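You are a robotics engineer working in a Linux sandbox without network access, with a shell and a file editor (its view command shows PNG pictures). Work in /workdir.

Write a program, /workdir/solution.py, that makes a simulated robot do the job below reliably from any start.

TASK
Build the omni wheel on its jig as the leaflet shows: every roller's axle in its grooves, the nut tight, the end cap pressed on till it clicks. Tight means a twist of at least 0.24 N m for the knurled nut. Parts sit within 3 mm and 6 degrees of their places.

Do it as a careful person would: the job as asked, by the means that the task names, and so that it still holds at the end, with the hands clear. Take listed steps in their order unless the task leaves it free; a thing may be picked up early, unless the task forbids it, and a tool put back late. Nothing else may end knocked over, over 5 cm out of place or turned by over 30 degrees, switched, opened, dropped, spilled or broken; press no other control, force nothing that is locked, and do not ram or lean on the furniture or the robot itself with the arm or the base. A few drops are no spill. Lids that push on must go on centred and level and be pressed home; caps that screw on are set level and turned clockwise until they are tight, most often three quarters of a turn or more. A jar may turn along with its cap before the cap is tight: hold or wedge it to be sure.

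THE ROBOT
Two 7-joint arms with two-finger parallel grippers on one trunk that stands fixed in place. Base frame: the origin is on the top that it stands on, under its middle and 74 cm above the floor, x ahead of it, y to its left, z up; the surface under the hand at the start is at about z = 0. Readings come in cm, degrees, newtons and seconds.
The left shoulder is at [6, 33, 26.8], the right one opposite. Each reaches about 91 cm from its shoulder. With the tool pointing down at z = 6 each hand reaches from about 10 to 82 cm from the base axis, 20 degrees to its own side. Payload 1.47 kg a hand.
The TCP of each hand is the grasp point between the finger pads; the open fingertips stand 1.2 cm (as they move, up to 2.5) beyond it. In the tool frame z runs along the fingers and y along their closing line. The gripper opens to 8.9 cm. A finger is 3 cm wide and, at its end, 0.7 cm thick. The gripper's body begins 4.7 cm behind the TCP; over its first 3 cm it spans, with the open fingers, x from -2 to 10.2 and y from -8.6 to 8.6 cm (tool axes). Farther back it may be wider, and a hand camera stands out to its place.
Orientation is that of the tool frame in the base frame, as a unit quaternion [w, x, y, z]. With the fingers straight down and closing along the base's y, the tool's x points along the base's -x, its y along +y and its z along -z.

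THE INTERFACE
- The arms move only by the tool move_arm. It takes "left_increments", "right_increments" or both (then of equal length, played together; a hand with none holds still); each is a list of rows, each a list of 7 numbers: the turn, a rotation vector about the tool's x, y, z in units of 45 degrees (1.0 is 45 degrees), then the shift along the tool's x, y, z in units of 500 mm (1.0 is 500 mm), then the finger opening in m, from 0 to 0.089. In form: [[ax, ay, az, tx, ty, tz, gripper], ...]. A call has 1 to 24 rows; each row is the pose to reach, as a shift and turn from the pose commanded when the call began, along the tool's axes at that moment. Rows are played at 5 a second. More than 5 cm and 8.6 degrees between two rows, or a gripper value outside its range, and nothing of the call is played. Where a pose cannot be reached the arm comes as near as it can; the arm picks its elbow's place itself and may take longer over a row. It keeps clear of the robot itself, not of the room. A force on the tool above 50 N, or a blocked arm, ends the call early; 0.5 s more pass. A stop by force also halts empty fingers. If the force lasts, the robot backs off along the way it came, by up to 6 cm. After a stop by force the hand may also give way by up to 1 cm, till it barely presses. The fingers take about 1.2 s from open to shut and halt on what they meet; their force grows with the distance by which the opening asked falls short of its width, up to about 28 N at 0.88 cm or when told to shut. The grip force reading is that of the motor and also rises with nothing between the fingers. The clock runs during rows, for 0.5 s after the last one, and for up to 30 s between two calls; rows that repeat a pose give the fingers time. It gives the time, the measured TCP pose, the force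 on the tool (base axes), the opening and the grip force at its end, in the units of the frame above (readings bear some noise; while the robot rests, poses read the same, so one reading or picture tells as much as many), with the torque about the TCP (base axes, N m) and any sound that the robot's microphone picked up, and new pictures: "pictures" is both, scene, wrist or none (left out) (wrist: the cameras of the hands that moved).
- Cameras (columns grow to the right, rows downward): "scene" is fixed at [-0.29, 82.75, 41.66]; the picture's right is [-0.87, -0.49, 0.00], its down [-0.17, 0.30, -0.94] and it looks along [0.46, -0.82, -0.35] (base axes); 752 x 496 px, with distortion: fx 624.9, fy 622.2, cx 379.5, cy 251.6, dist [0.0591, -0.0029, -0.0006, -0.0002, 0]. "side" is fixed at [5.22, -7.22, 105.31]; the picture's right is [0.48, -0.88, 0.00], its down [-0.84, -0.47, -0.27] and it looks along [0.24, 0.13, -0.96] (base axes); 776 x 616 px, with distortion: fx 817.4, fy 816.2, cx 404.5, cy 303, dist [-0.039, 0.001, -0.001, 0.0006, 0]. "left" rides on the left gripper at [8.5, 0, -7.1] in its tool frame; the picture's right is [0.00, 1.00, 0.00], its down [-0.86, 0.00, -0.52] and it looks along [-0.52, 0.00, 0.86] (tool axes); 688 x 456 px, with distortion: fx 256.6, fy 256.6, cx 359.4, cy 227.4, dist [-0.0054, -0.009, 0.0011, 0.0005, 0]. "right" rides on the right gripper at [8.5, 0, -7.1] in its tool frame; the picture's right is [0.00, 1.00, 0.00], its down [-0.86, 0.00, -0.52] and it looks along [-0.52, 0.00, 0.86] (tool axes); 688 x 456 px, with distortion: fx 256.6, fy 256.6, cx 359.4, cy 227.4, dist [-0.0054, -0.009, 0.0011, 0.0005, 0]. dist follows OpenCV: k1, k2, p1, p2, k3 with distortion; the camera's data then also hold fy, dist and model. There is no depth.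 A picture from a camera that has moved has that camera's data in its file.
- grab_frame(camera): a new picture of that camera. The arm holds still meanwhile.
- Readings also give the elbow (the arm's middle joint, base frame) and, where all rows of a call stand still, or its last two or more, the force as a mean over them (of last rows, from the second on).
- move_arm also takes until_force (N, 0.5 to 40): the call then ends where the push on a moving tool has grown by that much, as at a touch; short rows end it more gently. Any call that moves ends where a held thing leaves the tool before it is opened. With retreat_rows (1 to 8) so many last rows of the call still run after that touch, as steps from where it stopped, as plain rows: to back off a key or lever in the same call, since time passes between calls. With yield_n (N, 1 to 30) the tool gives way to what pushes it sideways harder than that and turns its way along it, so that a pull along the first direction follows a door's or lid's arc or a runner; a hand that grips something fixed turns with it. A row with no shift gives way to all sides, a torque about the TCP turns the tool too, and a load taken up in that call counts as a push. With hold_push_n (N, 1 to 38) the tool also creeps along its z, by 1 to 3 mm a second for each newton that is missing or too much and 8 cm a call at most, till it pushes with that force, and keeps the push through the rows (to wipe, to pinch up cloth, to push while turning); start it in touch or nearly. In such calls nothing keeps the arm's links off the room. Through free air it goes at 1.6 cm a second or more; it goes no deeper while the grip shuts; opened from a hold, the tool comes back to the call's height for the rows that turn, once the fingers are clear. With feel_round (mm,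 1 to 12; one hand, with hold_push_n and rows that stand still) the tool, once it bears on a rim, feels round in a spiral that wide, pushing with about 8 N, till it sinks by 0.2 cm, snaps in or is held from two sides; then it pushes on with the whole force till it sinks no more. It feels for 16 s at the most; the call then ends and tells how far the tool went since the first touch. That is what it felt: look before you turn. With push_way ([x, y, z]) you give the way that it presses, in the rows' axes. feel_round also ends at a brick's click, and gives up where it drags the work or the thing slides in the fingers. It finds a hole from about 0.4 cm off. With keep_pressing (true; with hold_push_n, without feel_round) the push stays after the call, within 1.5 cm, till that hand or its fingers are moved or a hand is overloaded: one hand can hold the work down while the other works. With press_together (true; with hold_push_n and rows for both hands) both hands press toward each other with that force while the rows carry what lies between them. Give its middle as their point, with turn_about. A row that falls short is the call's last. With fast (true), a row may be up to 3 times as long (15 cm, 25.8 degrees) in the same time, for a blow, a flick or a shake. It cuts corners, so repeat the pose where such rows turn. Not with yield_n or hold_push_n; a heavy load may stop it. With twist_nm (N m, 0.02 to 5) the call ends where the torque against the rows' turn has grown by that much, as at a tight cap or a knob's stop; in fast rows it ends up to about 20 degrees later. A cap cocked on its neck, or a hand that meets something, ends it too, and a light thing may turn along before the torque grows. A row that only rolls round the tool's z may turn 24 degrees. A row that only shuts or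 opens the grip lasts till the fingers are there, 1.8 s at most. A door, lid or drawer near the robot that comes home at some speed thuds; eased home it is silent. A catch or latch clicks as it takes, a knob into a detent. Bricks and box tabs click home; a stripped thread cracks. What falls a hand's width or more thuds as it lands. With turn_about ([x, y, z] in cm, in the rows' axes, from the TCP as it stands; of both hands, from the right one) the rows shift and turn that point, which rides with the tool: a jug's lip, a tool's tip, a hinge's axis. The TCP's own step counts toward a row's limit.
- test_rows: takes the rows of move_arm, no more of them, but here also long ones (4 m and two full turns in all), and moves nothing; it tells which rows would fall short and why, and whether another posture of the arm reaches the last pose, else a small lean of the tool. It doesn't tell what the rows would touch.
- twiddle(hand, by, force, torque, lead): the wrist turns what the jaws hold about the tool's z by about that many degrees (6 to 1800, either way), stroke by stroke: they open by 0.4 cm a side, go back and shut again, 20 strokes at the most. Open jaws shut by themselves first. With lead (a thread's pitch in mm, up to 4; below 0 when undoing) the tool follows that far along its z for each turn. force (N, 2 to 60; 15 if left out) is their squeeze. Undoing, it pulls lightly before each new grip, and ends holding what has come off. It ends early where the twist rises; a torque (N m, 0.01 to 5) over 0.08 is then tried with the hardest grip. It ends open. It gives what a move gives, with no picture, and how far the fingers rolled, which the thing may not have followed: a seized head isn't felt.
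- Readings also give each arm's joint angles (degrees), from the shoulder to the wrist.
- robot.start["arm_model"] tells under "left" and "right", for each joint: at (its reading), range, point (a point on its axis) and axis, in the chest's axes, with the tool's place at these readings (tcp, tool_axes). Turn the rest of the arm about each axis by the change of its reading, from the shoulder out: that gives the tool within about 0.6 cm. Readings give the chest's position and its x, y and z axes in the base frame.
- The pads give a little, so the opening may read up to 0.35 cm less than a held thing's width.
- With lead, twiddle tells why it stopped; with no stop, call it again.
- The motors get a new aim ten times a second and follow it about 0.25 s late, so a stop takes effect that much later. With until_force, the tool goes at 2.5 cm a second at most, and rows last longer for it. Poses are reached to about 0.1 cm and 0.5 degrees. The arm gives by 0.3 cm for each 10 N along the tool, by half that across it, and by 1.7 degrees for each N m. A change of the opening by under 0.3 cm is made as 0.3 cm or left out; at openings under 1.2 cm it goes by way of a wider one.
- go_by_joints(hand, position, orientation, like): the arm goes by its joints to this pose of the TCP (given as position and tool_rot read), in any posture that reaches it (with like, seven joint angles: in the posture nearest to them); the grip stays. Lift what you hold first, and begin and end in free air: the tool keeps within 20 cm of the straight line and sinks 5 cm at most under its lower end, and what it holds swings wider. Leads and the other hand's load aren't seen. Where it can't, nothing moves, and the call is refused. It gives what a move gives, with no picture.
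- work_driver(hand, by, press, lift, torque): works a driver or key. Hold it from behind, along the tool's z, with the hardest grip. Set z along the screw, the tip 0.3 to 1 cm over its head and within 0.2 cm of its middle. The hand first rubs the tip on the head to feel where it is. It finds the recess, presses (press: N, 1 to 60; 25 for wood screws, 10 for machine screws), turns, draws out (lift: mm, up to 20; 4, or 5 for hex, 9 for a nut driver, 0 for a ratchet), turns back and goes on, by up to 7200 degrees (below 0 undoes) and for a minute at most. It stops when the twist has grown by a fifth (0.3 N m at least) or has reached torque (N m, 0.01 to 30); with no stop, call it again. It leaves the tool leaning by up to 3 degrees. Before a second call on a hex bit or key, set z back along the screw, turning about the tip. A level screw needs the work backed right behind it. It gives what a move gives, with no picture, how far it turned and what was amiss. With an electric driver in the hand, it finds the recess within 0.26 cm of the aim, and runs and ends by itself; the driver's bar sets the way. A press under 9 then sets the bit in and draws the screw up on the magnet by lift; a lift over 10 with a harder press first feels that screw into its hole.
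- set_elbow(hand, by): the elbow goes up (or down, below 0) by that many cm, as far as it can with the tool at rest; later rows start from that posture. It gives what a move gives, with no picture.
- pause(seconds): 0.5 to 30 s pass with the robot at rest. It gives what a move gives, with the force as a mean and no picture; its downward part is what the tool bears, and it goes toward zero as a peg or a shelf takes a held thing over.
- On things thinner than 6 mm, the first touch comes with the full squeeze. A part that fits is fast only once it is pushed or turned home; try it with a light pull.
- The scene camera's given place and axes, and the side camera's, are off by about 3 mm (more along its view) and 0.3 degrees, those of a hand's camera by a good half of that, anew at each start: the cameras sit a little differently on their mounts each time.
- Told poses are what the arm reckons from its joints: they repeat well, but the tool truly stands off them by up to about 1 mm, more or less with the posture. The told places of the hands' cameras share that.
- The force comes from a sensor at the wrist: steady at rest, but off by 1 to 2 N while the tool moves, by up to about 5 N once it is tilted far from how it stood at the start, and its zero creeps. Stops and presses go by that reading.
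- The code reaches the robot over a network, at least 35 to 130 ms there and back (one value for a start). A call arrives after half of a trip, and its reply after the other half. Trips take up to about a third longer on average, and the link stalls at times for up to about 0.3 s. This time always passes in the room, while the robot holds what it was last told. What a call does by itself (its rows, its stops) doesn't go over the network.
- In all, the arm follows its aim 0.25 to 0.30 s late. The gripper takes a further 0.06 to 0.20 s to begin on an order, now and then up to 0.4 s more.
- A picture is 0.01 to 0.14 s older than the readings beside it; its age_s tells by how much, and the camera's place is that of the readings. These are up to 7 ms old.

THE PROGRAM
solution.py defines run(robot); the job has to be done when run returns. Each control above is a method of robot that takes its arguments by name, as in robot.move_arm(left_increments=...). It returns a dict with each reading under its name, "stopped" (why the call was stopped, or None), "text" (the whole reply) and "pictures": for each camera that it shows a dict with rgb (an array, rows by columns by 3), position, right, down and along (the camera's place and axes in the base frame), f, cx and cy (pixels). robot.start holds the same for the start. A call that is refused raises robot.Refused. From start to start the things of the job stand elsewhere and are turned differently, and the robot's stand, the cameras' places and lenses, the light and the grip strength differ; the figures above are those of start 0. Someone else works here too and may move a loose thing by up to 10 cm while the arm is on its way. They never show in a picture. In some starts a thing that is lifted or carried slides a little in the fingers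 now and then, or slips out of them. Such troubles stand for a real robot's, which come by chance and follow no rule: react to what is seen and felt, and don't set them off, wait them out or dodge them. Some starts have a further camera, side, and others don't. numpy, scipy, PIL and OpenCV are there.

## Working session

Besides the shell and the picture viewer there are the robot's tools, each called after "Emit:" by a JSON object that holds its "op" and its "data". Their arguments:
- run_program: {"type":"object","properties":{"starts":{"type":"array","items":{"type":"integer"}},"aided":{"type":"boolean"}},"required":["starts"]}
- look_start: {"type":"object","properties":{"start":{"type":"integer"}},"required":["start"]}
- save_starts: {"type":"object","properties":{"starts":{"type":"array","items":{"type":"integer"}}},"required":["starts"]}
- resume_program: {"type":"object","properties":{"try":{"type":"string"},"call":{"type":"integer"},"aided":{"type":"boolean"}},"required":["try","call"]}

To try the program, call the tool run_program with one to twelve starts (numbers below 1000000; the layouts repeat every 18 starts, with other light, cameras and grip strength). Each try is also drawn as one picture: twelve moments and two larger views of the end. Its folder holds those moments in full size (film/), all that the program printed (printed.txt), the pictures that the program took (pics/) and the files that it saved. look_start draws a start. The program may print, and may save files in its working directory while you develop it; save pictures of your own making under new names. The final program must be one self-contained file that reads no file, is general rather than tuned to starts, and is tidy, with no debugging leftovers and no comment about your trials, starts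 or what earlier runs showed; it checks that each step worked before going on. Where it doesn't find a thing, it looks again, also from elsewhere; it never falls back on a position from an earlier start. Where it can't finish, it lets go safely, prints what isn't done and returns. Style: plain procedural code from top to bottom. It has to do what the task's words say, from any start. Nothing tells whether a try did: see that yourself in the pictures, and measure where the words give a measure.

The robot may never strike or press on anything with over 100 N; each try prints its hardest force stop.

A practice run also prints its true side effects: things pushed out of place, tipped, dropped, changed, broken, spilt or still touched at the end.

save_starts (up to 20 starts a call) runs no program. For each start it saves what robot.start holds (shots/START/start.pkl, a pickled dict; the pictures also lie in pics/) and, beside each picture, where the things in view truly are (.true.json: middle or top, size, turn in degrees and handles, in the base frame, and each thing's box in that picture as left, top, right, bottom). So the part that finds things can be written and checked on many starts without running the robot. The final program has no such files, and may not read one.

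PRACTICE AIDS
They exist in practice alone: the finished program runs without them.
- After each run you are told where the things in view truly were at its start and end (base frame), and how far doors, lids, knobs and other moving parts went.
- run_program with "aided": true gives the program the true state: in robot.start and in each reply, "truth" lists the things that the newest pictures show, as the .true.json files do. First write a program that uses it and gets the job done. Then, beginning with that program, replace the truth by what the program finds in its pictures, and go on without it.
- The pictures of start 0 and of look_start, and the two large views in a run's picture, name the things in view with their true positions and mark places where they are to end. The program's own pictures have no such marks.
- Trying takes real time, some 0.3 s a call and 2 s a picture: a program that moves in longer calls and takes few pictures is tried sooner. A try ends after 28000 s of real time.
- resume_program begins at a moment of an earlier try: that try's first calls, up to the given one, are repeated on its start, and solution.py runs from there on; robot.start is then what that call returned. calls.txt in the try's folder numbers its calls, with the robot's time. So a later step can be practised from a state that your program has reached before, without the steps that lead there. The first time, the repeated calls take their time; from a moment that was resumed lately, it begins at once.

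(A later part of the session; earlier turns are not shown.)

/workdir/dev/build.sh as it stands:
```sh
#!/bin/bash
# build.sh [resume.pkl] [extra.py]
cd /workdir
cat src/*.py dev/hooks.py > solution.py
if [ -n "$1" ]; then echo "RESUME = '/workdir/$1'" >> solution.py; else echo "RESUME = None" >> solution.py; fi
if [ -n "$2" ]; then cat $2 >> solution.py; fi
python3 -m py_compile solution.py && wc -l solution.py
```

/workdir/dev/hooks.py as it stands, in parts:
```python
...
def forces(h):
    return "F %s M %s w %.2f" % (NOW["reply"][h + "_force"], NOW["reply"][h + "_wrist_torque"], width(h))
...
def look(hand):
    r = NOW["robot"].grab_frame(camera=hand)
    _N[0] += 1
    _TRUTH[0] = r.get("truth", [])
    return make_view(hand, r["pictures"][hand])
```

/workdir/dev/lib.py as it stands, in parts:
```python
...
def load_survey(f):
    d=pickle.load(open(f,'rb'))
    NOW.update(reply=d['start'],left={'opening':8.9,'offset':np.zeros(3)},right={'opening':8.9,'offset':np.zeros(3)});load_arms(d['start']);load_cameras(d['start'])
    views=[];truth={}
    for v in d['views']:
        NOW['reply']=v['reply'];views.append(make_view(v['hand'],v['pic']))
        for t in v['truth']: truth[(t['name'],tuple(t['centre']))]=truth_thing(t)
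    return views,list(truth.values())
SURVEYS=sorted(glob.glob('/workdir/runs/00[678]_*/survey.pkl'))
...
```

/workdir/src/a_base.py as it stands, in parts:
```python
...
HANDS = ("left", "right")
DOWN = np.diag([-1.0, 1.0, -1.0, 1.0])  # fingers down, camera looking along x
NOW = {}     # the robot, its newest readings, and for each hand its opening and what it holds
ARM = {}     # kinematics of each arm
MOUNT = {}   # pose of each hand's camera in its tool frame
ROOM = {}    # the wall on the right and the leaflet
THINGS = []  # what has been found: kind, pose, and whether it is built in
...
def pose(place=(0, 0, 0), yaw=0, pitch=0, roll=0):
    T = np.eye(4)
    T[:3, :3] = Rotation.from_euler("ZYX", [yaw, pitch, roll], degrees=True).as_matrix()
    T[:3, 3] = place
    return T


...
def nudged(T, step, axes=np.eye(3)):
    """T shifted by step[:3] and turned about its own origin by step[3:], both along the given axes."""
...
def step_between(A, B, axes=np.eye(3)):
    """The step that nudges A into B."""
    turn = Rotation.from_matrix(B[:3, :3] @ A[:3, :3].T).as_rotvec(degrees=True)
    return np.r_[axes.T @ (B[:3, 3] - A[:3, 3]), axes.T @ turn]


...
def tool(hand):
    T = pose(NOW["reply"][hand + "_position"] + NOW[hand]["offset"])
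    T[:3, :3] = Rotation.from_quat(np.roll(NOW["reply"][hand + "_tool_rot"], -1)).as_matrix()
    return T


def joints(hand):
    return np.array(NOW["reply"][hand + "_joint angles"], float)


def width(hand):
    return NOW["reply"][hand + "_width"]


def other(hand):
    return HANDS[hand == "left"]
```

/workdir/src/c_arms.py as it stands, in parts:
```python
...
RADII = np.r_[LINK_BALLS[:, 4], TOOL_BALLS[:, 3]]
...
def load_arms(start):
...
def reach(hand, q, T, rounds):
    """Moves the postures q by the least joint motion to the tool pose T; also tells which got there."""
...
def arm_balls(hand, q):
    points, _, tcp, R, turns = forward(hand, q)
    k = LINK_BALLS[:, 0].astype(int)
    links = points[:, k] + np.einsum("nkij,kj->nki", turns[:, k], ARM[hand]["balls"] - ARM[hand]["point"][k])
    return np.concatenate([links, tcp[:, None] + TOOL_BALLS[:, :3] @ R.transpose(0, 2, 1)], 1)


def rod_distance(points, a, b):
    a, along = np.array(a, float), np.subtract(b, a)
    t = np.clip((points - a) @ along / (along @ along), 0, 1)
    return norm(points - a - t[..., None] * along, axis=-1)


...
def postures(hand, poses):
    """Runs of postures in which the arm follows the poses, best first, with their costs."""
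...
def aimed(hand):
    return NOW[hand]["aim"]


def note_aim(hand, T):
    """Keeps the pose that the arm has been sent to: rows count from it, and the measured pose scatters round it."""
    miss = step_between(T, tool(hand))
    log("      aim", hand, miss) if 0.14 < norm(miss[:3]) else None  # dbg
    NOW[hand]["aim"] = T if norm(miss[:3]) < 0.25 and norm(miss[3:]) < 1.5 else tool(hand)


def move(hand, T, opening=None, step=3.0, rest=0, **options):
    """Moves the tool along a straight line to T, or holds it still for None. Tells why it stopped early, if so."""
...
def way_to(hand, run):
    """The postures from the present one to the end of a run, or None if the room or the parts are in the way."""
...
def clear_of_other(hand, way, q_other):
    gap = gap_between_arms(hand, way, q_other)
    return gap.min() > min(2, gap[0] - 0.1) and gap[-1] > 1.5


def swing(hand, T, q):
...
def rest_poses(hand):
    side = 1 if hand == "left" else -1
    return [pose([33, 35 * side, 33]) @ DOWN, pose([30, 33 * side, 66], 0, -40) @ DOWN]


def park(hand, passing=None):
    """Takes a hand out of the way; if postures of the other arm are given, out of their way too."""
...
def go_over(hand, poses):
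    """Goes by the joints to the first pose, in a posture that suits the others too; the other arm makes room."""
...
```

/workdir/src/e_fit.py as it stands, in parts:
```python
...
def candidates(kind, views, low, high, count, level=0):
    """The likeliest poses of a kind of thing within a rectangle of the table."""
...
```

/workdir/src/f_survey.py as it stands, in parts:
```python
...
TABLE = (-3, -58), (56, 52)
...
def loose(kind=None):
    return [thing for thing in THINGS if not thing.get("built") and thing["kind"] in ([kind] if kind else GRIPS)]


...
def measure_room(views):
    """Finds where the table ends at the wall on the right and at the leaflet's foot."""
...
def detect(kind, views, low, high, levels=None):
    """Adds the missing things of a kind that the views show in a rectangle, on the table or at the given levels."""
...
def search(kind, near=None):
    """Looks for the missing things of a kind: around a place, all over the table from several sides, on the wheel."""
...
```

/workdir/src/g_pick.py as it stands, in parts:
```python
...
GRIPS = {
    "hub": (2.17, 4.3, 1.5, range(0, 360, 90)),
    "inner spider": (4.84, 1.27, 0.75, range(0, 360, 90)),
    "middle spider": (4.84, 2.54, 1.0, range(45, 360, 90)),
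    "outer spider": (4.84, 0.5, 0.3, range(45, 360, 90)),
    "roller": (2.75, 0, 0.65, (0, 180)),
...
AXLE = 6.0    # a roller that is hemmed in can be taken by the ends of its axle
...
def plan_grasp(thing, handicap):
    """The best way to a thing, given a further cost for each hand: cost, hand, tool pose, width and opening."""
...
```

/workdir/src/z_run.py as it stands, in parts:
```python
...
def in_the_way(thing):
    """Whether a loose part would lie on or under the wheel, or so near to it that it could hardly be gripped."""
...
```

```bash
cd /workdir/dev && cat > t8.py <<'E'
from lib import *
import lib,sys
lib.log=lambda *a: None
part=int(sys.argv[1])
for f in SURVEYS[part::2]:
    views,truth=load_survey(f)
    measure_room(views)
    jig=candidates('jig',views,*TABLE,1)[0]; jig['built']=True
    THINGS[:]=[jig]+[t for t in truth if t['kind'] in list(GRIPS)+['rest']]
    detect('tray',views,*TABLE)
    out=[]
    def txt(t,p):
        if not p[1]: return 'NONE'
        e=Rotation.from_matrix((inv(t["pose"]) @ p[2] @ DOWN)[:3, :3]).as_euler("ZYX", degrees=True).round()
        return '%.0f%s p%.0f r%.0f'%(p[0],'AXLE' if p[3]==AXLE else '',e[1],e[2])
    for t in loose():
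        w=in_the_way(t); p=plan_grasp(t,{'left':0,'right':0})
        if p[0]>35:
            keep=THINGS[:]
            THINGS[:]=[u for u in keep if u is t or u['kind']!='roller' or t['kind']!='roller']
            p2=plan_grasp(t,{'left':0,'right':0})
            THINGS[:]=keep
            out.append('%s(%.0f,%.0f)%s %s / %s;'%(t['kind'][:5],*t['pose'][:2,3],'W' if w else ':',txt(t,p),txt(t,p2)))
    print(int(f.split('start')[1].split('/')[0])%18,jig['pose'][:2,3].round(),' '.join(out),flush=True)
E
(python3 t8.py 0 > /tmp/o0 2>&1 & python3 t8.py 1 > /tmp/o1 2>&1; wait); cat /tmp/o0 /tmp/o1 | sort -n
```

```text
0 [29.  5.] 
1 [29.  1.] rolle(25,12): 35 p0 r12 / 35 p0 r12;
2 [29.  5.] 
3 [29.  5.] 
4 [29.  6.] outer(19,-31): 35 p0 r0 / 35 p0 r0; rolle(34,-5)W 67 p0 r24 / 67 p0 r24;
5 [29.  5.] 
6 [29. -5.] rolle(12,-4): 35 p0 r24 / 35 p0 r24;
7 [29.  5.] rolle(25,13)W 88AXLE p0 r0 / 21 p0 r12; rolle(22,11)W 59 p0 r36 / 17 p0 r12;
8 [ 24. -10.] outer(20,-44): 74 p28 r0 / 74 p28 r0; rolle(22,0): 52AXLE p0 r0 / 52AXLE p0 r0; rolle(9,-5): 60 p0 r24 / 59AXLE p-15 r-0; rolle(30,3): 51AXLE p0 r0 / 51AXLE p0 r0; rolle(10,-0): 77 p0 r24 / 62 p-30 r0;
9 [29.  5.] 
10 [29.  5.] rolle(29,10)W 51AXLE p0 r0 / 51AXLE p0 r0;
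11 [29.  5.] rolle(24,24): 127 p15 r12 / 127 p15 r12; rolle(22,14): 41 p0 r12 / 41 p0 r12; rolle(33,24): 136 p-15 r12 / 136 p-15 r12;
12 [29.  5.] rolle(10,3): 57 p0 r24 / 57 p0 r24; rolle(23,16): 68AXLE p0 r0 / 68AXLE p0 r0;
13 [24.  0.] cap(9,-3): 75 p-30 r0 / 75 p-30 r0;
14 [29.  5.] rolle(24,37): 51 p0 r24 / 21 p0 r-12; rolle(36,19): 50AXLE p0 r0 / 50AXLE p0 r0;
15 [24.  0.] outer(23,-37): 74 p28 r0 / 74 p28 r0;
16 [24.  1.] outer(22,-36): 77 p-28 r0 / 77 p-28 r0; rolle(21,4)W 62AXLE p0 r0 / 62AXLE p0 r0;
17 [29.  5.] rolle(14,25): 38 p0 r12 / 38 p0 r12; rolle(24,5)W 50AXLE p0 r0 / 50AXLE p0 r0; rolle(36,25): 69AXLE p0 r0 / 69AXLE p0 r0;
```

```bash
cd /workdir && cat > solution.py <<'E'
import numpy as np, cv2
def run(robot):
    ims=[]
    for k in range(12):
        p=robot.grab_frame(camera="left")
        ims.append(p["pictures"]["left"]["rgb"][150:400,210:510,::-1])
        r=robot.pause(seconds=1.0 if k<6 else 4.0)
        print(r["clock"], r["left_width"], r["left_gripper_force"], r["left_force"], r["stopped"], [l for l in r["text"].splitlines() if l.startswith("heard")])
    cv2.imwrite("seq.png", np.vstack([np.hstack(ims[k:k+4]) for k in (0,4,8)]))
E
```

```text
(no output)
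```

Emit:
{"op": "resume_program", "data": {"try": "017_start42", "call": 399}}

```text
start 42: the program ran to its end; ended at 718 s after 24 calls; force stops 0; side effects: ow roller is still touched; picture: runs/018_start42/film.png
truly, at the start (base frame, cm): drive hub middle [41.3, -7.1, 4.5], turned 114.0 degrees; inner spider middle [10.4, -18.4, 0.8], turned -94.0 degrees; middle spider middle [36.2, -20.0, 1.5], turned -110.0 degrees; outer spider middle [32.7, -45.6, 0.5], turned -10.0 degrees; clamp washer middle [44.8, 13.5, 1.2], turned -78.0 degrees; roller middle [12.0, -4.5, 1.4], turned 140.0 degrees; roller middle [24.5, 18.3, 2.0], turned -90.0 degrees; roller middle [36.8, 1.4, 1.4], turned -15.0 degrees; roller middle [25.5, -9.0, 2.2], turned 95.0 degrees; roller middle [33.2, 23.7, 2.0], turned -87.0 degrees; roller middle [14.4, 17.8, 1.4], turned -78.0 degrees; roller middle [33.6, 14.5, 2.0], turned -87.0 degrees; roller middle [14.5, 3.0, 1.4], turned -66.0 degrees; knurled nut middle [42.4, -0.3, 0.7], turned -176.0 degrees; end cap middle [30.7, 2.8, 0.8], turned -69.0 degrees; washer rest middle [44.8, 13.5, 0.9], turned -78.0 degrees
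truly, at the end (base frame, cm): drive hub middle [29.0, -4.5, 7.3], turned 89.0 degrees; inner spider middle [29.0, -4.6, 4.2], turned -92.0 degrees; middle spider middle [29.0, -4.6, 6.5], turned -92.0 degrees; outer spider middle [32.7, -45.6, 0.5], turned -10.0 degrees; clamp washer middle [44.8, 13.5, 1.2], turned -78.0 degrees; roller middle [12.0, -4.6, 1.4], turned 140.0 degrees; roller middle [25.7, -1.0, 7.8], turned -46.0 degrees; roller middle [29.2, 0.3, 4.9], turned -92.0 degrees; roller middle [28.9, -9.4, 4.9], turned 88.0 degrees; roller middle [32.3, -8.2, 7.8], turned -47.0 degrees; roller middle [25.5, -7.8, 7.8], turned -137.0 degrees; roller middle [33.9, -4.7, 4.9], turned -2.0 degrees; roller middle [24.2, -4.4, 4.9], turned -2.0 degrees; knurled nut middle [42.4, -0.3, 0.7], turned -176.0 degrees; end cap middle [44.0, -13.0, 0.8], turned -69.0 degrees; roller holder middle [24.5, 16.0, 1.1], turned -90.0 degrees
680.9 5.93 23.2 [-0.8, -0.9, 0.9] None []
682.8 5.93 24.2 [-0.9, -1.1, 1.1] None []
684.4 5.93 24.3 [-0.9, -1.1, 1.0] None []
686.2 5.93 24.2 [-0.9, -1.0, 1.0] None []
687.8 5.93 24.1 [-0.8, -1.1, 0.9] None []
689.5 5.93 23.4 [-0.8, -1.1, 1.0] None []
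694.2 5.93 23.9 [-0.7, -1.1, 0.9] None []
698.9 5.93 24.6 [-0.8, -1.1, 0.9] None []
703.5 5.93 24.3 [-0.8, -1.1, 1.1] None []
708.2 5.93 23.9 [-0.9, -1.0, 1.0] None []
712.9 5.93 24.0 [-0.8, -0.9, 1.1] None []
717.5 5.93 24.3 [-0.8, -0.9, 1.0] None []
```

Emit:
{"op": "resume_program", "data": {"try": "017_start42", "call": 401}}

```text
start 42: the program ran to its end; ended at 721 s after 24 calls; force stops 0; side effects: ow roller is still touched; picture: runs/019_start42/film.png
truly, at the start (base frame, cm): drive hub middle [41.3, -7.1, 4.5], turned 114.0 degrees; inner spider middle [10.4, -18.4, 0.8], turned -94.0 degrees; middle spider middle [36.2, -20.0, 1.5], turned -110.0 degrees; outer spider middle [32.7, -45.6, 0.5], turned -10.0 degrees; clamp washer middle [44.8, 13.5, 1.2], turned -78.0 degrees; roller middle [12.0, -4.5, 1.4], turned 140.0 degrees; roller middle [24.5, 18.3, 2.0], turned -90.0 degrees; roller middle [36.8, 1.4, 1.4], turned -15.0 degrees; roller middle [25.5, -9.0, 2.2], turned 95.0 degrees; roller middle [33.2, 23.7, 2.0], turned -87.0 degrees; roller middle [14.4, 17.8, 1.4], turned -78.0 degrees; roller middle [33.6, 14.5, 2.0], turned -87.0 degrees; roller middle [14.5, 3.0, 1.4], turned -66.0 degrees; knurled nut middle [42.4, -0.3, 0.7], turned -176.0 degrees; end cap middle [30.7, 2.8, 0.8], turned -69.0 degrees; washer rest middle [44.8, 13.5, 0.9], turned -78.0 degrees
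truly, at the end (base frame, cm): drive hub middle [29.0, -4.5, 7.3], turned 89.0 degrees; inner spider middle [29.0, -4.6, 4.2], turned -92.0 degrees; middle spider middle [29.0, -4.6, 6.5], turned -92.0 degrees; outer spider middle [32.7, -45.6, 0.5], turned -10.0 degrees; clamp washer middle [44.8, 13.5, 1.2], turned -78.0 degrees; roller middle [12.5, -5.2, 18.6], turned 140.0 degrees; roller middle [25.7, -1.0, 7.8], turned -46.0 degrees; roller middle [29.2, 0.3, 4.9], turned -92.0 degrees; roller middle [28.9, -9.4, 4.9], turned 88.0 degrees; roller middle [32.3, -8.2, 7.8], turned -47.0 degrees; roller middle [25.5, -7.8, 7.8], turned -137.0 degrees; roller middle [33.9, -4.7, 4.9], turned -2.0 degrees; roller middle [24.2, -4.4, 4.9], turned -2.0 degrees; knurled nut middle [42.4, -0.3, 0.7], turned -176.0 degrees; end cap middle [44.0, -13.0, 0.8], turned -69.0 degrees; roller holder middle [24.5, 16.0, 1.1], turned -90.0 degrees
684.1 5.93 23.8 [-1.0, -1.2, -0.4] None []
685.7 5.93 23.7 [-1.0, -1.0, -0.5] None []
687.5 5.93 24.3 [-0.9, -1.0, -0.4] None []
689.1 5.93 24.8 [-0.9, -1.2, -0.3] None []
690.8 5.93 23.2 [-1.0, -1.3, -0.1] None []
692.4 5.93 24.3 [-1.0, -1.2, -0.4] None []
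697.1 5.93 24.0 [-1.0, -1.2, -0.2] None []
701.8 5.93 24.6 [-0.8, -1.3, -0.5] None []
706.5 5.93 24.0 [-1.0, -0.9, -0.3] None []
711.1 5.93 24.0 [-0.9, -1.0, -0.2] None []
716.0 5.93 23.6 [-0.9, -1.1, -0.5] None []
720.6 5.93 24.2 [-1.0, -0.8, -0.3] None []
```

```bash
cd /workdir && cat > /tmp/x.py <<'E'
def run(robot):
    NOW.update(robot=robot, reply=robot.start, heard="")
    s = pickle.load(open('/workdir/runs/017_start42/c389.pkl', "rb"))
    NOW.update(s["NOW"]); ARM.update(s["ARM"]); MOUNT.update(s["MOUNT"]); ROOM.update(s["ROOM"]); THINGS[:] = s["THINGS"]
    h="left"; NOW[h]["opening"]=4.9; NOW[h]["aim"]=tool(h)
    ims=[]
    def rep(name,r):
        print(name, r, forces(h), NOW["heard"], tool(h)[:3,3])
        ims.append(look(h)["lens"]["rgb"][120:400,160:560,::-1])
        cv2.imwrite("seq.png", np.hstack(ims))
        return width(h)>5.6
    T=tool(h)
    for name,goal,step in (("slow",nudged(T,[8,6,0]),1),("turn",nudged(T,[8,6,0,0,0,40]),1),("quick",nudged(T,[14,16,0,0,0,40]),4.5),("back",nudged(T,[8,6,0,0,0,0]),4.5)):
        if not rep(name,move(h,goal,step=step)): return
    for k in range(4):
        G=nudged(T,[10,6+8*(k%2==0),0,0,0,40*(k%2==0)])
        if not rep("swing",swing(h,G,joints(h))): return
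E
dev/build.sh "" /tmp/x.py
```

```text
1592 solution.py
```

Emit:
{"op": "resume_program", "data": {"try": "017_start42", "call": 401}}

```text
start 42: the program ran to its end; ended at 697 s after 16 calls; force stops 0; side effects: ow roller is still touched; picture: runs/020_start42/film.png
truly, at the start (base frame, cm): drive hub middle [41.3, -7.1, 4.5], turned 114.0 degrees; inner spider middle [10.4, -18.4, 0.8], turned -94.0 degrees; middle spider middle [36.2, -20.0, 1.5], turned -110.0 degrees; outer spider middle [32.7, -45.6, 0.5], turned -10.0 degrees; clamp washer middle [44.8, 13.5, 1.2], turned -78.0 degrees; roller middle [12.0, -4.5, 1.4], turned 140.0 degrees; roller middle [24.5, 18.3, 2.0], turned -90.0 degrees; roller middle [36.8, 1.4, 1.4], turned -15.0 degrees; roller middle [25.5, -9.0, 2.2], turned 95.0 degrees; roller middle [33.2, 23.7, 2.0], turned -87.0 degrees; roller middle [14.4, 17.8, 1.4], turned -78.0 degrees; roller middle [33.6, 14.5, 2.0], turned -87.0 degrees; roller middle [14.5, 3.0, 1.4], turned -66.0 degrees; knurled nut middle [42.4, -0.3, 0.7], turned -176.0 degrees; end cap middle [30.7, 2.8, 0.8], turned -69.0 degrees; washer rest middle [44.8, 13.5, 0.9], turned -78.0 degrees
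truly, at the end (base frame, cm): drive hub middle [29.0, -4.5, 7.3], turned 89.0 degrees; inner spider middle [29.0, -4.6, 4.2], turned -92.0 degrees; middle spider middle [29.0, -4.6, 6.5], turned -92.0 degrees; outer spider middle [32.7, -45.6, 0.5], turned -10.0 degrees; clamp washer middle [44.8, 13.5, 1.2], turned -78.0 degrees; roller middle [22.5, 0.8, 18.7], turned 140.0 degrees; roller middle [25.7, -1.0, 7.8], turned -46.0 degrees; roller middle [29.2, 0.3, 4.9], turned -92.0 degrees; roller middle [28.9, -9.4, 4.9], turned 88.0 degrees; roller middle [32.3, -8.2, 7.8], turned -47.0 degrees; roller middle [25.5, -7.8, 7.8], turned -137.0 degrees; roller middle [33.9, -4.7, 4.9], turned -2.0 degrees; roller middle [24.2, -4.4, 4.9], turned -2.0 degrees; knurled nut middle [42.4, -0.3, 0.7], turned -176.0 degrees; end cap middle [44.0, -13.0, 0.8], turned -69.0 degrees; roller holder middle [24.5, 16.0, 1.1], turned -90.0 degrees
slow None F [-1.1, -1.0, -0.2] M [0.13, -0.18, -0.02] w 5.93  [20.71  0.62 20.01]
turn None F [-1.1, -0.9, -0.3] M [0.12, -0.17, -0.01] w 5.93  [20.73  0.59 20.06]
quick None F [-1.2, -0.9, -0.4] M [0.13, -0.18, -0.01] w 5.93  [26.71 10.66 19.95]
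back None F [-1.1, -1.1, -0.1] M [0.16, -0.17, -0.03] w 5.93  [20.67  0.61 19.98]
swing True F [-1.1, -1.1, 0.2] M [0.17, -0.19, -0.03] w 5.93  [22.73  8.69 20.05]
swing True F [-0.9, -1.1, -0.8] M [0.17, -0.13, -0.03] w 5.93  [22.75  0.62 20.03]
swing True F [-1.1, -1.1, -0.3] M [0.16, -0.17, -0.02] w 5.93  [22.72  8.6  20.08]
swing True F [-0.9, -1.1, 0.1] M [0.15, -0.14, -0.03] w 5.93  [22.73  0.64 20.06]
```

```bash
cd /workdir && grep -h "REFUSED\|fall short\|fell short\|meet" runs/017_start40/log.txt runs/017_start37/log.txt | sed 's/^\[[^]]*\]//' | sed 's/[-0-9.]\+/N/g' | cut -c1-260 | sort | uniq -c | sort -rn | head; python3 dev/ev.py 017_start40 405 475 | uniq -c | cut -c1-220 | head -70
```

```text
    131        REFUSED go_by_joints it found no way there; nothing moved
      9        move_arm stopped=None | left hand out of reach, approached as far as the arm can: row N (row N: the arm would meet the other arm; short by N cm and N degrees)
      2        move_arm stopped=None | right hand out of reach, approached as far as the arm can: row N (row N: the arm would meet the other arm; short by N cm and N degrees)
      1 == 017_start40
      1 406 pick (34.09 31.94 1.91 y0.5 t4.4) -> (34.08 31.98 1.95 y1.6 t-0.2) merit 0.71 | true-est [0.02 0.02 0.05] dyaw 0.4 tilt 0
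      1 409 gripped F [-0.1, 0.1, 1.5] M [0.02, -0.01, 0.03] w 2.76 27.5 [0.01 -0.02 0. 0.19 -0.06 0.21]
      1 411 turn in seat left roller 7 cost 23 gap 0.12
      1 414 grip [-0.04 0.01 -0. -0. -0.47 -0.53] merit 0.66 0 | true-est [0.04 0.02 -0.01] dyaw -0.5 tilt 22
      1 414 wheel [-0.02 0.03 0.07] top [-0.03 0.03 0.24] | true-est [0.07 -0.03 -0.03] dyaw -0.3 tilt 0
      1 417 grip [-0.02 0. 0.02 -0. -0.34 0.17] merit 0.67 0 | true-est [0.03 -0.03 -0.] dyaw -0.2 tilt 22
      1 417 wheel [-0.01 0.02 -0.09] top [-0.01 0.02 -0.09] | true-est [0.08 -0.05 -0.03] dyaw -0.2 tilt 0
      1 419 miss [-0.02 0.03 -0.05 -0.05 -0.16 -0.07]
      1 420 lowered to 0.02 True F [-0.8, -0.4, 1.3] M [0.11, 0.0, 0.0] w 2.76
      1 426 wheel [0. -0.01 -0.03] top [0.01 -0.01 -0.03] | true-est [0.07 -0.04 -0.03] dyaw -0.2 tilt 0
      1 426 placed [-0.1 -0.03 0.05 -0. 0.23 0.3] merit 0.69 | true-est [0.06 0.04 -0.04] dyaw -0.5 tilt 20
      1 426 turn in seat left outer spider 0 cost 10 gap 0.20
      1 426 turn in seat right outer spider 0 cost 15 gap 0.20
      1 426 plan outer spider (18.88 -31.06 0.00 y81.4 t0.0) cost 31 left (([0. , 0. , 2.5]), ([135., 0., 0.]), 6.44)
      1 427 go over: making room left 25 0
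      1 430 move_arm stopped=None | left hand out of reach, approached as far as the arm can: row 1 (row 1: the arm would meet the other arm; short by 2.3 cm and 0.0 degrees)
      1 430 aim left [0.03 -0.04 11.87 0.22 0.07 0.08]
      1 431 pick (18.88 -31.06 0.00 y81.4 t0.0) -> (18.91 -31.02 0.00 y81.4 t0.0) merit 0.86 | true-est [-0.01 0.02 0.06] dyaw -0.4 tilt 0
      1 432 move_arm stopped=None | left hand out of reach, approached as far as the arm can: row 1 (row 1: the arm would meet the other arm; short by 3.0 cm and 0.0 degrees)
      1 432 aim left [0. -0.08 14.89 0.22 0.07 0.11]
      1 433 move_arm stopped=None | left hand out of reach, approached as far as the arm can: row 2 (row 2: the arm would meet the other arm; short by 0.6 cm and 0.0 degrees)
      1 433 aim left [0. -0.03 7.2 0.09 0.03 0.05]
      1 434 gripped F [0.3, -0.2, 0.4] M [0.03, 0.06, 0.02] w 3.72 0.1 [0. -0.08 17.39 0.22 0.07 0.11]
      1 437 turn in seat left outer spider 0 cost 13 gap 0.20
      1 437 turn in seat right outer spider 0 cost 15 gap 0.20
      1 437 plan outer spider (18.91 -31.02 0.00 y81.4 t0.0) cost 39 left (([-0. , -0. , 2.5]), ([45., 0., 0.]), 6.44)
      4 437 REFUSED go_by_joints it found no way there; nothing moved
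      1 437 go over: making room left 25 25
      1 438 REFUSED go_by_joints it found no way there; nothing moved
      1 439 REFUSED go_by_joints it found no way there; nothing moved
      1 440 REFUSED go_by_joints it found no way there; nothing moved
      1 441 REFUSED go_by_joints it found no way there; nothing moved
      1 442 REFUSED go_by_joints it found no way there; nothing moved
      1 442 travel: detour left [79.6 40.5 -1.8 54.3 1.3 85.4 114.5]
      4 443 REFUSED go_by_joints it found no way there; nothing moved
      1 443 go over: making room left 25 25
      1 444 REFUSED go_by_joints it found no way there; nothing moved
      1 445 REFUSED go_by_joints it found no way there; nothing moved
      1 446 REFUSED go_by_joints it found no way there; nothing moved
      1 447 REFUSED go_by_joints it found no way there; nothing moved
      1 448 REFUSED go_by_joints it found no way there; nothing moved
      1 448 travel: detour left [-29.9 -43.5 16.9 134.6 11.5 87.7 162.]
      4 449 REFUSED go_by_joints it found no way there; nothing moved
      1 449 go over: making room left 25 25
      1 450 REFUSED go_by_joints it found no way there; nothing moved
      1 451 REFUSED go_by_joints it found no way there; nothing moved
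      1 452 REFUSED go_by_joints it found no way there; nothing moved
      1 453 REFUSED go_by_joints it found no way there; nothing moved
      1 454 REFUSED go_by_joints it found no way there; nothing moved
      1 454 turn in seat left outer spider 0 cost 11 gap 0.20
      1 454 turn in seat right outer spider 0 cost 15 gap 0.20
      1 454 plan outer spider (18.91 -31.02 0.00 y81.4 t0.0) cost 39 left (([-0. , -0. , 2.5]), ([-135., 0., 0.]), 6.44)
      4 454 REFUSED go_by_joints it found no way there; nothing moved
      1 454 go over: making room left 20 20
      1 455 REFUSED go_by_joints it found no way there; nothing moved
      1 456 REFUSED go_by_joints it found no way there; nothing moved
      1 457 REFUSED go_by_joints it found no way there; nothing moved
      1 458 REFUSED go_by_joints it found no way there; nothing moved
      1 459 REFUSED go_by_joints it found no way there; nothing moved
      1 459 travel: detour left [52.2 -13.5 1.6 119.3 0.4 74.3 -126.3]
      4 460 REFUSED go_by_joints it found no way there; nothing moved
      1 460 go over: making room left 20 20
      1 461 REFUSED go_by_joints it found no way there; nothing moved
      1 462 REFUSED go_by_joints it found no way there; nothing moved
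      1 463 REFUSED go_by_joints it found no way there; nothing moved
      1 464 REFUSED go_by_joints it found no way there; nothing moved
      1 465 REFUSED go_by_joints it found no way there; nothing moved
      1 465 travel: detour left [38.8 -48.3 -26.9 134. -19.9 91. -160.2]
      4 466 REFUSED go_by_joints it found no way there; nothing moved
```

```bash
cd /workdir && cat > /tmp/x.py <<'E'
def run(robot):
    NOW.update(robot=robot, reply=robot.start, heard="")
    for hand in HANDS:
        NOW[hand] = {"opening": 8.9, "offset": np.zeros(3), "thing": None}
        note_aim(hand, tool(hand))
    load_arms(robot.start)
    ROOM.update(wall=-53.0, leaflet=pose([43, 0, 0]))
    out=[]
    for h in HANDS:
        o=other(h); s=1 if o=="left" else -1
        for k in (0,1):
            park(h); 
            if not go_over(o,[rest_poses(o)[k]]): print("no rest",o,k); continue
            for yaw in range(0,360,45):
                T=pose([30,8*s,21],yaw)@DOWN
                ways=[way for run_ in postures(h,[T,pose([25,18*s,8],yaw)@DOWN])[0][:25] for way in [way_to(h,run_)] if way is not None and clear_of_other(h,way,joints(o))]
                if not any(swing(h,T,w[20]) for w in ways[:4]): print("no",h,k,yaw); continue
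                here=aimed(h)
                for z in (3,11,20):
                    for b in (0,35,70):
                        if k==0 and b==0: continue
                        goals=[pose([6+d*math.cos(math.radians(b)),33*s-s*d*math.sin(math.radians(b)),z],yaw)@DOWN for d in np.linspace(31,8,24)]
                        rows=[[*(w[3:]/45),*(w[:3]/50),0.05] for G in goals for w in [step_between(here,G,here[:3,:3])]]
                        try: r=robot.test_rows(**{h+"_increments":np.array(rows).tolist()})
                        except robot.Refused as e: print("ref",e); continue
                        out.append(dict(h=h,k=k,yaw=yaw,z=z,b=b,q=joints(h),qo=joints(o),goals=goals,here=here,text=r["text"] if isinstance(r,dict) else str(r)))
    pickle.dump((out,ARM,ROOM),open("map.pkl","wb"))
    print(len(out)); print(out[0]["text"][:900]); print(out[20]["text"][:900])
E
dev/build.sh "" /tmp/x.py
```

```text
1603 solution.py
```

Emit:
{"op": "run_program", "data": {"starts": [0]}}

```text
start 0: the program ran to its end; ended at 128 s after 279 calls; force stops 0; side effects: none; picture: runs/021_start0/film.png
truly, at the start (base frame, cm): drive hub middle [40.3, 11.0, 4.5], turned -108.0 degrees; inner spider middle [15.8, -6.8, 0.8], turned -14.0 degrees; middle spider middle [40.5, -10.9, 1.5], turned -90.0 degrees; outer spider middle [32.1, -28.8, 0.5], turned -17.0 degrees; clamp washer middle [43.6, 19.7, 1.2], turned -107.0 degrees; roller middle [24.8, 35.6, 2.0], turned -95.0 degrees; roller middle [22.8, 18.2, 1.5], turned 19.0 degrees; roller middle [5.7, 13.7, 1.4], turned 14.0 degrees; roller middle [45.3, 1.1, 1.4], turned 1.0 degrees; roller middle [31.8, 12.9, 1.4], turned 98.0 degrees; roller middle [35.5, 27.9, 2.0], turned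 -93.0 degrees; roller middle [35.2, 23.3, 2.0], turned -93.0 degrees; roller middle [20.7, 3.6, 1.4], turned 70.0 degrees; knurled nut middle [49.8, 32.0, 0.7], turned -73.0 degrees; end cap middle [31.4, -6.0, 0.8], turned -104.0 degrees; washer rest middle [43.6, 19.7, 0.9], turned -107.0 degrees
truly, at the end (base frame, cm): drive hub middle [40.3, 11.0, 4.5], turned -108.0 degrees; inner spider middle [15.8, -6.8, 0.8], turned -14.0 degrees; middle spider middle [40.5, -10.9, 1.5], turned -90.0 degrees; outer spider middle [32.1, -28.8, 0.5], turned -17.0 degrees; clamp washer middle [43.6, 19.7, 1.2], turned -107.0 degrees; roller middle [24.8, 35.6, 2.0], turned -95.0 degrees; roller middle [22.8, 18.2, 1.5], turned 19.0 degrees; roller middle [5.7, 13.7, 1.4], turned 14.0 degrees; roller middle [45.3, 1.1, 1.4], turned 1.0 degrees; roller middle [31.8, 12.9, 1.4], turned 98.0 degrees; roller middle [35.5, 27.9, 2.0], turned -93.0 degrees; roller middle [35.2, 23.3, 2.0], turned -93.0 degrees; roller middle [20.7, 3.6, 1.4], turned 70.0 degrees; knurled nut middle [49.8, 32.0, 0.7], turned -73.0 degrees; end cap middle [31.4, -6.0, 0.8], turned -104.0 degrees; washer rest middle [43.6, 19.7, 0.9], turned -107.0 degrees
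240
left hand would fall short: row 16, 17, 18, 19, 20, 21, 22, 23, 24 (row 16: the arm would meet the other arm; short by 0.4 cm and 0.0 degrees; no clear posture reaches the last pose from here)
left hand would fall short: row 16, 17, 18, 19, 20, 21, 22, 23, 24 (row 16: the arm would meet the other arm; short by 1.1 cm and 0.0 degrees; no clear posture reaches the last pose from here)
```

```bash
cd /workdir/dev && cat > k5.py <<'E'
from lib import *
import re
out,A,R=pickle.load(open('/workdir/runs/021_start0/map.pkl','rb')); ARM.update(A); ROOM.update(R)
rows=[]
for o in out:
    m=re.search(r'\(row (\d+): (.*?); short by ([\d.]+) cm',o['text'])
    if not m or 'other arm' not in m.group(2): 
        print('other:',o['h'],o['k'],o['yaw'],o['z'],o['b'],o['text'][:120]); continue
    n=int(m.group(1))-1; sh=float(m.group(3))
    q=o['q'][None]
    for s in np.linspace(0,1,12)[1:]: q,ok=reach(o['h'],q,nudged(o['here'],s*step_between(o['here'],o['goals'][0])),4)
    for G in o['goals'][1:n]: q,ok=reach(o['h'],q,G,4)
    if n==0 or sh>2: print('first',o['h'],o['k'],o['yaw'],o['z'],o['b'],n,sh); continue
    G=nudged(o['goals'][n],step_between(o['goals'][n],o['goals'][n-1])*sh)
    q,ok=reach(o['h'],q,G,6)
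    b=arm_balls(o['h'],q)[0]; bo=arm_balls(other(o['h']),o['qo'][None])[0]
    D=norm(b[:,None]-bo,axis=-1)-RADII[:,None]-RADII
    shd=ARM[other(o['h'])]['point'][0]
    col=rod_distance(b,shd*[1,1,0],shd)-5.2-RADII
    i,j=np.unravel_index(D.argmin(),D.shape)
    rows.append((o['h'][0],o['k'],o['yaw'],o['z'],o['b'],round(norm(G[:2,3]-shd[:2]),1),round(D.min(),1),int(i),int(j),round(col.min(),1),int(col.argmin()),b,bo,G,q[0],o['qo']))
pickle.dump(rows,open('/tmp/rows.pkl','wb'))
for r in rows:
    if r[0]=='l' and r[1]==1: print(*r[:11])
E
python3 k5.py | cut -c1-170 | head -110
```

```text
other: left 0 45 3 35 left hand would fall short: row 15, 16, 17, 18, 19, 20, 21, 22, 23, 24 (row 15: the arm would meet the robot's body; sho
other: left 1 0 11 0 left hand would fall short: row 1, 2, 15, 16, 17, 18, 19, 20, 21, 22, 23, 24 (row 1: the arm is stretched; short by 1.1 
other: left 1 0 20 0 left hand would fall short: row 1, 2, 3, 4, 5, 6, 7, 13, 14, 15, 16, 17, 18, 19, 20, 21, 22, 23, 24 (row 1: the arm is s
other: left 1 45 3 0 left hand would fall short: row 1, 16, 18, 19, 20, 21, 22, 23, 24 (row 1: the arm is stretched; short by 0.6 cm and 0.0 
other: left 1 45 11 0 left hand would fall short: row 1, 2, 19, 20, 21, 22, 23, 24 (row 1: the arm is stretched; short by 1.2 cm and 0.0 degre
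other: left 1 45 20 0 left hand would fall short: row 1, 2, 3, 4, 5, 6, 7, 15, 16, 17, 18, 19, 20, 21, 22, 23, 24 (row 1: the arm is stretched
other: left 1 90 3 0 left hand would fall short: row 1, 16, 17, 18, 19, 20, 21, 22, 23, 24 (row 1: the arm is stretched; short by 0.6 cm and 
other: left 1 90 11 0 left hand would fall short: row 1, 2, 17, 18, 19, 20, 21, 22, 23, 24 (row 1: the arm is stretched; short by 1.2 cm and 0
other: left 1 90 20 0 left hand would fall short: row 1, 2, 3, 4, 5, 6, 7, 15, 16, 17, 18, 19, 20, 21, 22, 23, 24 (row 1: the arm is stretched
other: left 1 135 3 0 left hand would fall short: row 1, 16, 18, 19, 20, 21, 22, 23, 24 (row 1: the arm is stretched; short by 0.6 cm and 0.0 
other: left 1 135 11 0 left hand would fall short: row 1, 2, 19, 20, 21, 22, 23, 24 (row 1: the arm is stretched; short by 1.2 cm and 0.0 degre
other: left 1 135 20 0 left hand would fall short: row 1, 2, 3, 4, 5, 6, 7, 19, 20, 21, 22, 23, 24 (row 1: the arm is stretched; short by 3.0 c
other: left 1 180 3 0 left hand would fall short: row 1, 16, 18, 19, 20, 21, 22, 23, 24 (row 1: the arm is stretched; short by 0.6 cm and 0.0 
other: left 1 180 11 0 left hand would fall short: row 1, 2, 19, 20, 21, 22, 23, 24 (row 1: the arm is stretched; short by 1.1 cm and 0.0 degre
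other: left 1 180 20 0 left hand would fall short: row 1, 2, 3, 4, 5, 6, 7, 18, 19, 20, 21, 22, 23, 24 (row 1: the arm is stretched; short by 2
other: left 1 225 3 0 left hand would fall short: row 1, 16, 18, 19, 20, 21, 22, 23, 24 (row 1: the arm is stretched; short by 0.6 cm and 0.0 
other: left 1 225 11 0 left hand would fall short: row 1, 2, 19, 20, 21, 22, 23, 24 (row 1: the arm is stretched; short by 1.2 cm and 0.0 degre
other: left 1 225 20 0 left hand would fall short: row 1, 2, 3, 4, 5, 6, 7, 15, 16, 17, 18, 19, 20, 21, 22, 23, 24 (row 1: the arm is stretched
other: left 1 270 11 0 left hand would fall short: row 1, 2, 17, 18, 19, 20, 21, 22, 23, 24 (row 1: the arm is stretched; short by 1.2 cm and 0
other: left 1 270 20 0 left hand would fall short: row 1, 2, 3, 4, 5, 6, 7, 15, 16, 17, 18, 19, 20, 21, 22, 23, 24 (row 1: the arm is stretched
other: left 1 315 3 0 left hand would fall short: row 1, 15, 18, 19, 20, 21, 22, 23, 24 (row 1: the arm is stretched; short by 0.6 cm and 0.0 
other: left 1 315 11 0 left hand would fall short: row 1, 2, 19, 20, 21, 22, 23, 24 (row 1: the arm is stretched; short by 1.2 cm and 0.0 degre
other: left 1 315 20 0 left hand would fall short: row 1, 2, 3, 4, 5, 6, 7, 14, 15, 16, 17, 18, 19, 20, 21, 22, 23, 24 (row 1: the arm is stret
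other: right 0 0 3 35 right hand would fall short: row 19, 20, 21, 22, 23, 24 (row 19: the arm would meet the robot's body; short by 0.4 cm an
other: right 0 0 3 70 right hand would fall short: row 18, 19, 20, 21, 22, 23, 24 (row 18: the arm would meet the robot's body; short by 1.3 c
other: right 0 45 3 35 right hand would fall short: row 16, 17, 18, 19, 20, 21, 22, 23, 24 (row 16: the arm would meet the robot's body; short 
other: right 0 45 3 70 right hand would fall short: row 19, 20, 21, 22, 23, 24 (row 19: the arm would meet the robot's body; short by 1.0 cm an
other: right 0 45 11 70 right hand would fall short: row 19, 20, 21, 22, 23, 24 (row 19: the arm would meet the robot's body; short by 0.6 cm an
other: right 0 90 3 35 right hand would fall short: row 20, 21, 22, 23, 24 (row 20: the arm would meet the robot's body; short by 1.2 cm and 0.
other: right 0 90 11 35 right hand would fall short: row 21, 22, 23, 24 (row 21: the arm would meet the robot's body; short by 1.1 cm and 0.0 de
other: right 0 135 3 35 right hand would fall short: row 20, 21, 22, 23, 24 (row 20: the arm would meet the robot's body; short by 0.5 cm and 0.
other: right 0 180 3 35 right hand would fall short: row 21, 22, 23, 24 (row 21: the arm would meet the robot's body; short by 1.2 cm and 0.0 de
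other: right 0 180 3 70 right hand would fall short: row 17, 18, 19, 20, 21, 22, 23, 24 (row 17: the arm would meet the robot's body; short by 0
other: right 0 225 3 35 right hand would fall short: row 16, 17, 18, 19, 20, 21, 22, 23, 24 (row 16: the arm would meet the robot's body; short 
other: right 0 225 3 70 right hand would fall short: row 19, 20, 21, 22, 23, 24 (row 19: the arm would meet the robot's body; short by 1.0 cm an
other: right 0 270 3 35 right hand would fall short: row 20, 21, 22, 23, 24 (row 20: the arm would meet the robot's body; short by 1.3 cm and 0.
other: right 0 270 3 70 right hand would fall short: row 16, 17, 18, 19, 20, 21, 22, 23, 24 (row 16: the arm would meet the robot's body; short 
other: right 0 270 11 35 right hand would fall short: row 21, 22, 23, 24 (row 21: the arm would meet the robot's body; short by 1.3 cm and 0.0 de
other: right 0 315 3 35 right hand would fall short: row 15, 16, 17, 18, 19, 20, 21, 22, 23, 24 (row 15: the arm would meet the robot's body; sh
other: right 0 315 3 70 right hand would fall short: row 17, 18, 19, 20, 21, 22, 23, 24 (row 17: the arm would meet the robot's body; short by 1
other: right 1 0 3 0 right hand would fall short: row 1, 15, 16, 17, 18, 19, 20, 21, 22, 23, 24 (row 1: the arm is stretched; short by 0.6 cm
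other: right 1 0 3 35 right hand would fall short: row 19, 20, 21, 22, 23, 24 (row 19: the arm would meet the robot's body; short by 0.4 cm an
other: right 1 0 3 70 right hand would fall short: row 18, 19, 20, 21, 22, 23, 24 (row 18: the arm would meet the robot's body; short by 1.3 c
other: right 1 0 11 0 right hand would fall short: row 1, 2, 15, 16, 17, 18, 19, 20, 21, 22, 23, 24 (row 1: the arm is stretched; short by 1.2
other: right 1 0 20 0 right hand would fall short: row 1, 2, 3, 4, 5, 6, 7, 14, 15, 16, 17, 18, 19, 20, 21, 22, 23, 24 (row 1: the arm is stre
other: right 1 45 3 0 right hand would fall short: row 1, 19, 20, 21, 22, 23, 24 (row 1: the arm is stretched; short by 0.5 cm and 0.0 degrees
other: right 1 45 3 35 right hand would fall short: row 16, 17, 18, 19, 20, 21, 22, 23, 24 (row 16: the arm would meet the robot's body; short 
other: right 1 45 3 70 right hand would fall short: row 19, 20, 21, 22, 23, 24 (row 19: the arm would meet the robot's body; short by 1.0 cm an
other: right 1 45 11 0 right hand would fall short: row 1, 2, 21, 22, 23, 24 (row 1: the arm is stretched; short by 1.1 cm and 0.0 degrees; no 
other: right 1 45 11 70 right hand would fall short: row 19, 20, 21, 22, 23, 24 (row 19: the arm would meet the robot's body; short by 0.6 cm an
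other: right 1 45 20 0 right hand would fall short: row 1, 2, 3, 4, 5, 6, 7, 20, 21, 22, 23, 24 (row 1: the arm is stretched; short by 2.9 cm a
other: right 1 90 3 0 right hand would fall short: row 1, 16, 17, 18, 19, 20, 21, 22, 23, 24 (row 1: the arm is stretched; short by 0.6 cm and
other: right 1 90 3 35 right hand would fall short: row 20, 21, 22, 23, 24 (row 20: the arm would meet the robot's body; short by 1.2 cm and 0.
other: right 1 90 11 0 right hand would fall short: row 1, 2, 17, 18, 19, 20, 21, 22, 23, 24 (row 1: the arm is stretched; short by 1.2 cm and 
other: right 1 90 11 35 right hand would fall short: row 21, 22, 23, 24 (row 21: the arm would meet the robot's body; short by 1.1 cm and 0.0 de
other: right 1 90 20 0 right hand would fall short: row 1, 2, 3, 4, 5, 6, 7, 16, 17, 18, 19, 20, 21, 22, 23, 24 (row 1: the arm is stretched; s
other: right 1 135 3 0 right hand would fall short: row 1, 20, 21, 22, 23, 24 (row 1: the arm is stretched; short by 0.5 cm and 0.0 degrees; no
other: right 1 135 3 35 right hand would fall short: row 20, 21, 22, 23, 24 (row 20: the arm would meet the robot's body; short by 0.5 cm and 0.
other: right 1 135 11 0 right hand would fall short: row 1, 2, 21, 22, 23, 24 (row 1: the arm is stretched; short by 1.1 cm and 0.0 degrees; no 
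other: right 1 135 20 0 right hand would fall short: row 1, 2, 3, 4, 5, 6, 7, 21, 22, 23, 24 (row 1: the arm is stretched; short by 3.0 cm and 0
other: right 1 180 3 0 right hand would fall short: row 1, 20, 21, 22, 23, 24 (row 1: the arm is stretched; short by 0.5 cm and 0.0 degrees; no
other: right 1 180 3 35 right hand would fall short: row 21, 22, 23, 24 (row 21: the arm would meet the robot's body; short by 1.2 cm and 0.0 de
other: right 1 180 3 70 right hand would fall short: row 17, 18, 19, 20, 21, 22, 23, 24 (row 17: the arm would meet the robot's body; short by 0
other: right 1 180 11 0 right hand would fall short: row 1, 2, 20, 21, 22, 23, 24 (row 1: the arm is stretched; short by 1.2 cm and 0.0 degrees;
other: right 1 180 20 0 right hand would fall short: row 1, 2, 3, 4, 5, 6, 7, 20, 21, 22, 23, 24 (row 1: the arm is stretched; short by 3.0 cm a
other: right 1 225 3 0 right hand would fall short: row 1, 20, 21, 22, 23, 24 (row 1: the arm is stretched; short by 0.5 cm and 0.0 degrees; no
other: right 1 225 3 35 right hand would fall short: row 16, 17, 18, 19, 20, 21, 22, 23, 24 (row 16: the arm would meet the robot's body; short 
other: right 1 225 3 70 right hand would fall short: row 19, 20, 21, 22, 23, 24 (row 19: the arm would meet the robot's body; short by 1.0 cm an
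other: right 1 225 11 0 right hand would fall short: row 1, 2, 21, 22, 23, 24 (row 1: the arm is stretched; short by 1.2 cm and 0.0 degrees; no 
other: right 1 225 20 0 right hand would fall short: row 1, 2, 3, 4, 5, 6, 7, 21, 22, 23, 24 (row 1: the arm is stretched; short by 3.0 cm and 0
other: right 1 270 3 0 right hand would fall short: row 1, 16, 17, 18, 19, 20, 21, 22, 23, 24 (row 1: the arm is stretched; short by 0.5 cm and
other: right 1 270 3 35 right hand would fall short: row 20, 21, 22, 23, 24 (row 20: the arm would meet the robot's body; short by 1.3 cm and 0.
other: right 1 270 3 70 right hand would fall short: row 16, 17, 18, 19, 20, 21, 22, 23, 24 (row 16: the arm would meet the robot's body; short 
other: right 1 270 11 0 right hand would fall short: row 1, 2, 17, 18, 19, 20, 21, 22, 23, 24 (row 1: the arm is stretched; short by 1.2 cm and 
other: right 1 270 11 35 right hand would fall short: row 21, 22, 23, 24 (row 21: the arm would meet the robot's body; short by 1.3 cm and 0.0 de
other: right 1 270 20 0 right hand would fall short: row 1, 2, 3, 4, 5, 6, 7, 16, 17, 18, 19, 20, 21, 22, 23, 24 (row 1: the arm is stretched; s
other: right 1 315 3 0 right hand would fall short: row 1, 19, 20, 21, 22, 23, 24 (row 1: the arm is stretched; short by 0.5 cm and 0.0 degrees
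other: right 1 315 3 35 right hand would fall short: row 15, 16, 17, 18, 19, 20, 21, 22, 23, 24 (row 15: the arm would meet the robot's body; sh
other: right 1 315 3 70 right hand would fall short: row 17, 18, 19, 20, 21, 22, 23, 24 (row 17: the arm would meet the robot's body; short by 1
other: right 1 315 11 0 right hand would fall short: row 1, 2, 21, 22, 23, 24 (row 1: the arm is stretched; short by 1.2 cm and 0.0 degrees; no 
other: right 1 315 20 0 right hand would fall short: row 1, 2, 3, 4, 5, 6, 7, 20, 21, 22, 23, 24 (row 1: the arm is stretched; short by 3.0 cm a
l 1 0 3 0 19.2 3.4 13 0 3.0 18
l 1 0 3 35 17.1 1.1 14 0 3.6 18
l 1 0 3 70 18.5 1.1 14 1 6.9 22
l 1 0 11 35 17.2 1.2 16 0 3.7 18
l 1 0 11 70 18.6 1.0 15 1 7.0 22
l 1 0 20 35 22.7 1.9 18 0 8.9 18
l 1 0 20 70 22.1 3.9 22 0 10.5 22
l 1 45 3 35 18.0 1.9 14 0 2.0 18
l 1 45 3 70 18.6 1.2 14 1 3.8 18
l 1 45 11 35 17.4 1.2 18 0 1.4 18
l 1 45 11 70 18.7 1.1 15 1 3.9 18
l 1 45 20 35 23.4 1.3 18 0 7.4 18
l 1 45 20 70 23.9 1.1 18 1 9.0 18
l 1 90 3 35 17.2 1.2 14 0 6.3 21
l 1 90 3 70 18.6 1.2 14 1 3.3 18
l 1 90 11 35 18.5 2.5 16 0 7.6 21
l 1 90 11 70 18.8 1.2 15 1 3.5 18
l 1 90 20 35 20.8 3.0 21 0 9.9 18
l 1 90 20 70 24.9 2.7 18 0 9.5 18
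l 1 135 3 35 17.2 1.2 14 0 5.4 21
l 1 135 3 70 18.6 1.2 14 1 7.2 21
l 1 135 11 35 18.6 2.6 16 0 6.8 21
l 1 135 11 70 19.2 1.6 15 1 7.8 21
l 1 135 20 35 21.5 3.3 21 0 9.7 21
l 1 135 20 70 20.7 2.9 21 1 9.3 21
l 1 180 3 35 17.2 1.2 14 0 7.0 20
l 1 180 3 70 18.6 1.2 14 1 7.0 21
l 1 180 11 35 17.9 1.9 16 0 7.7 20
l 1 180 11 70 19.6 2.0 15 1 8.0 21
```

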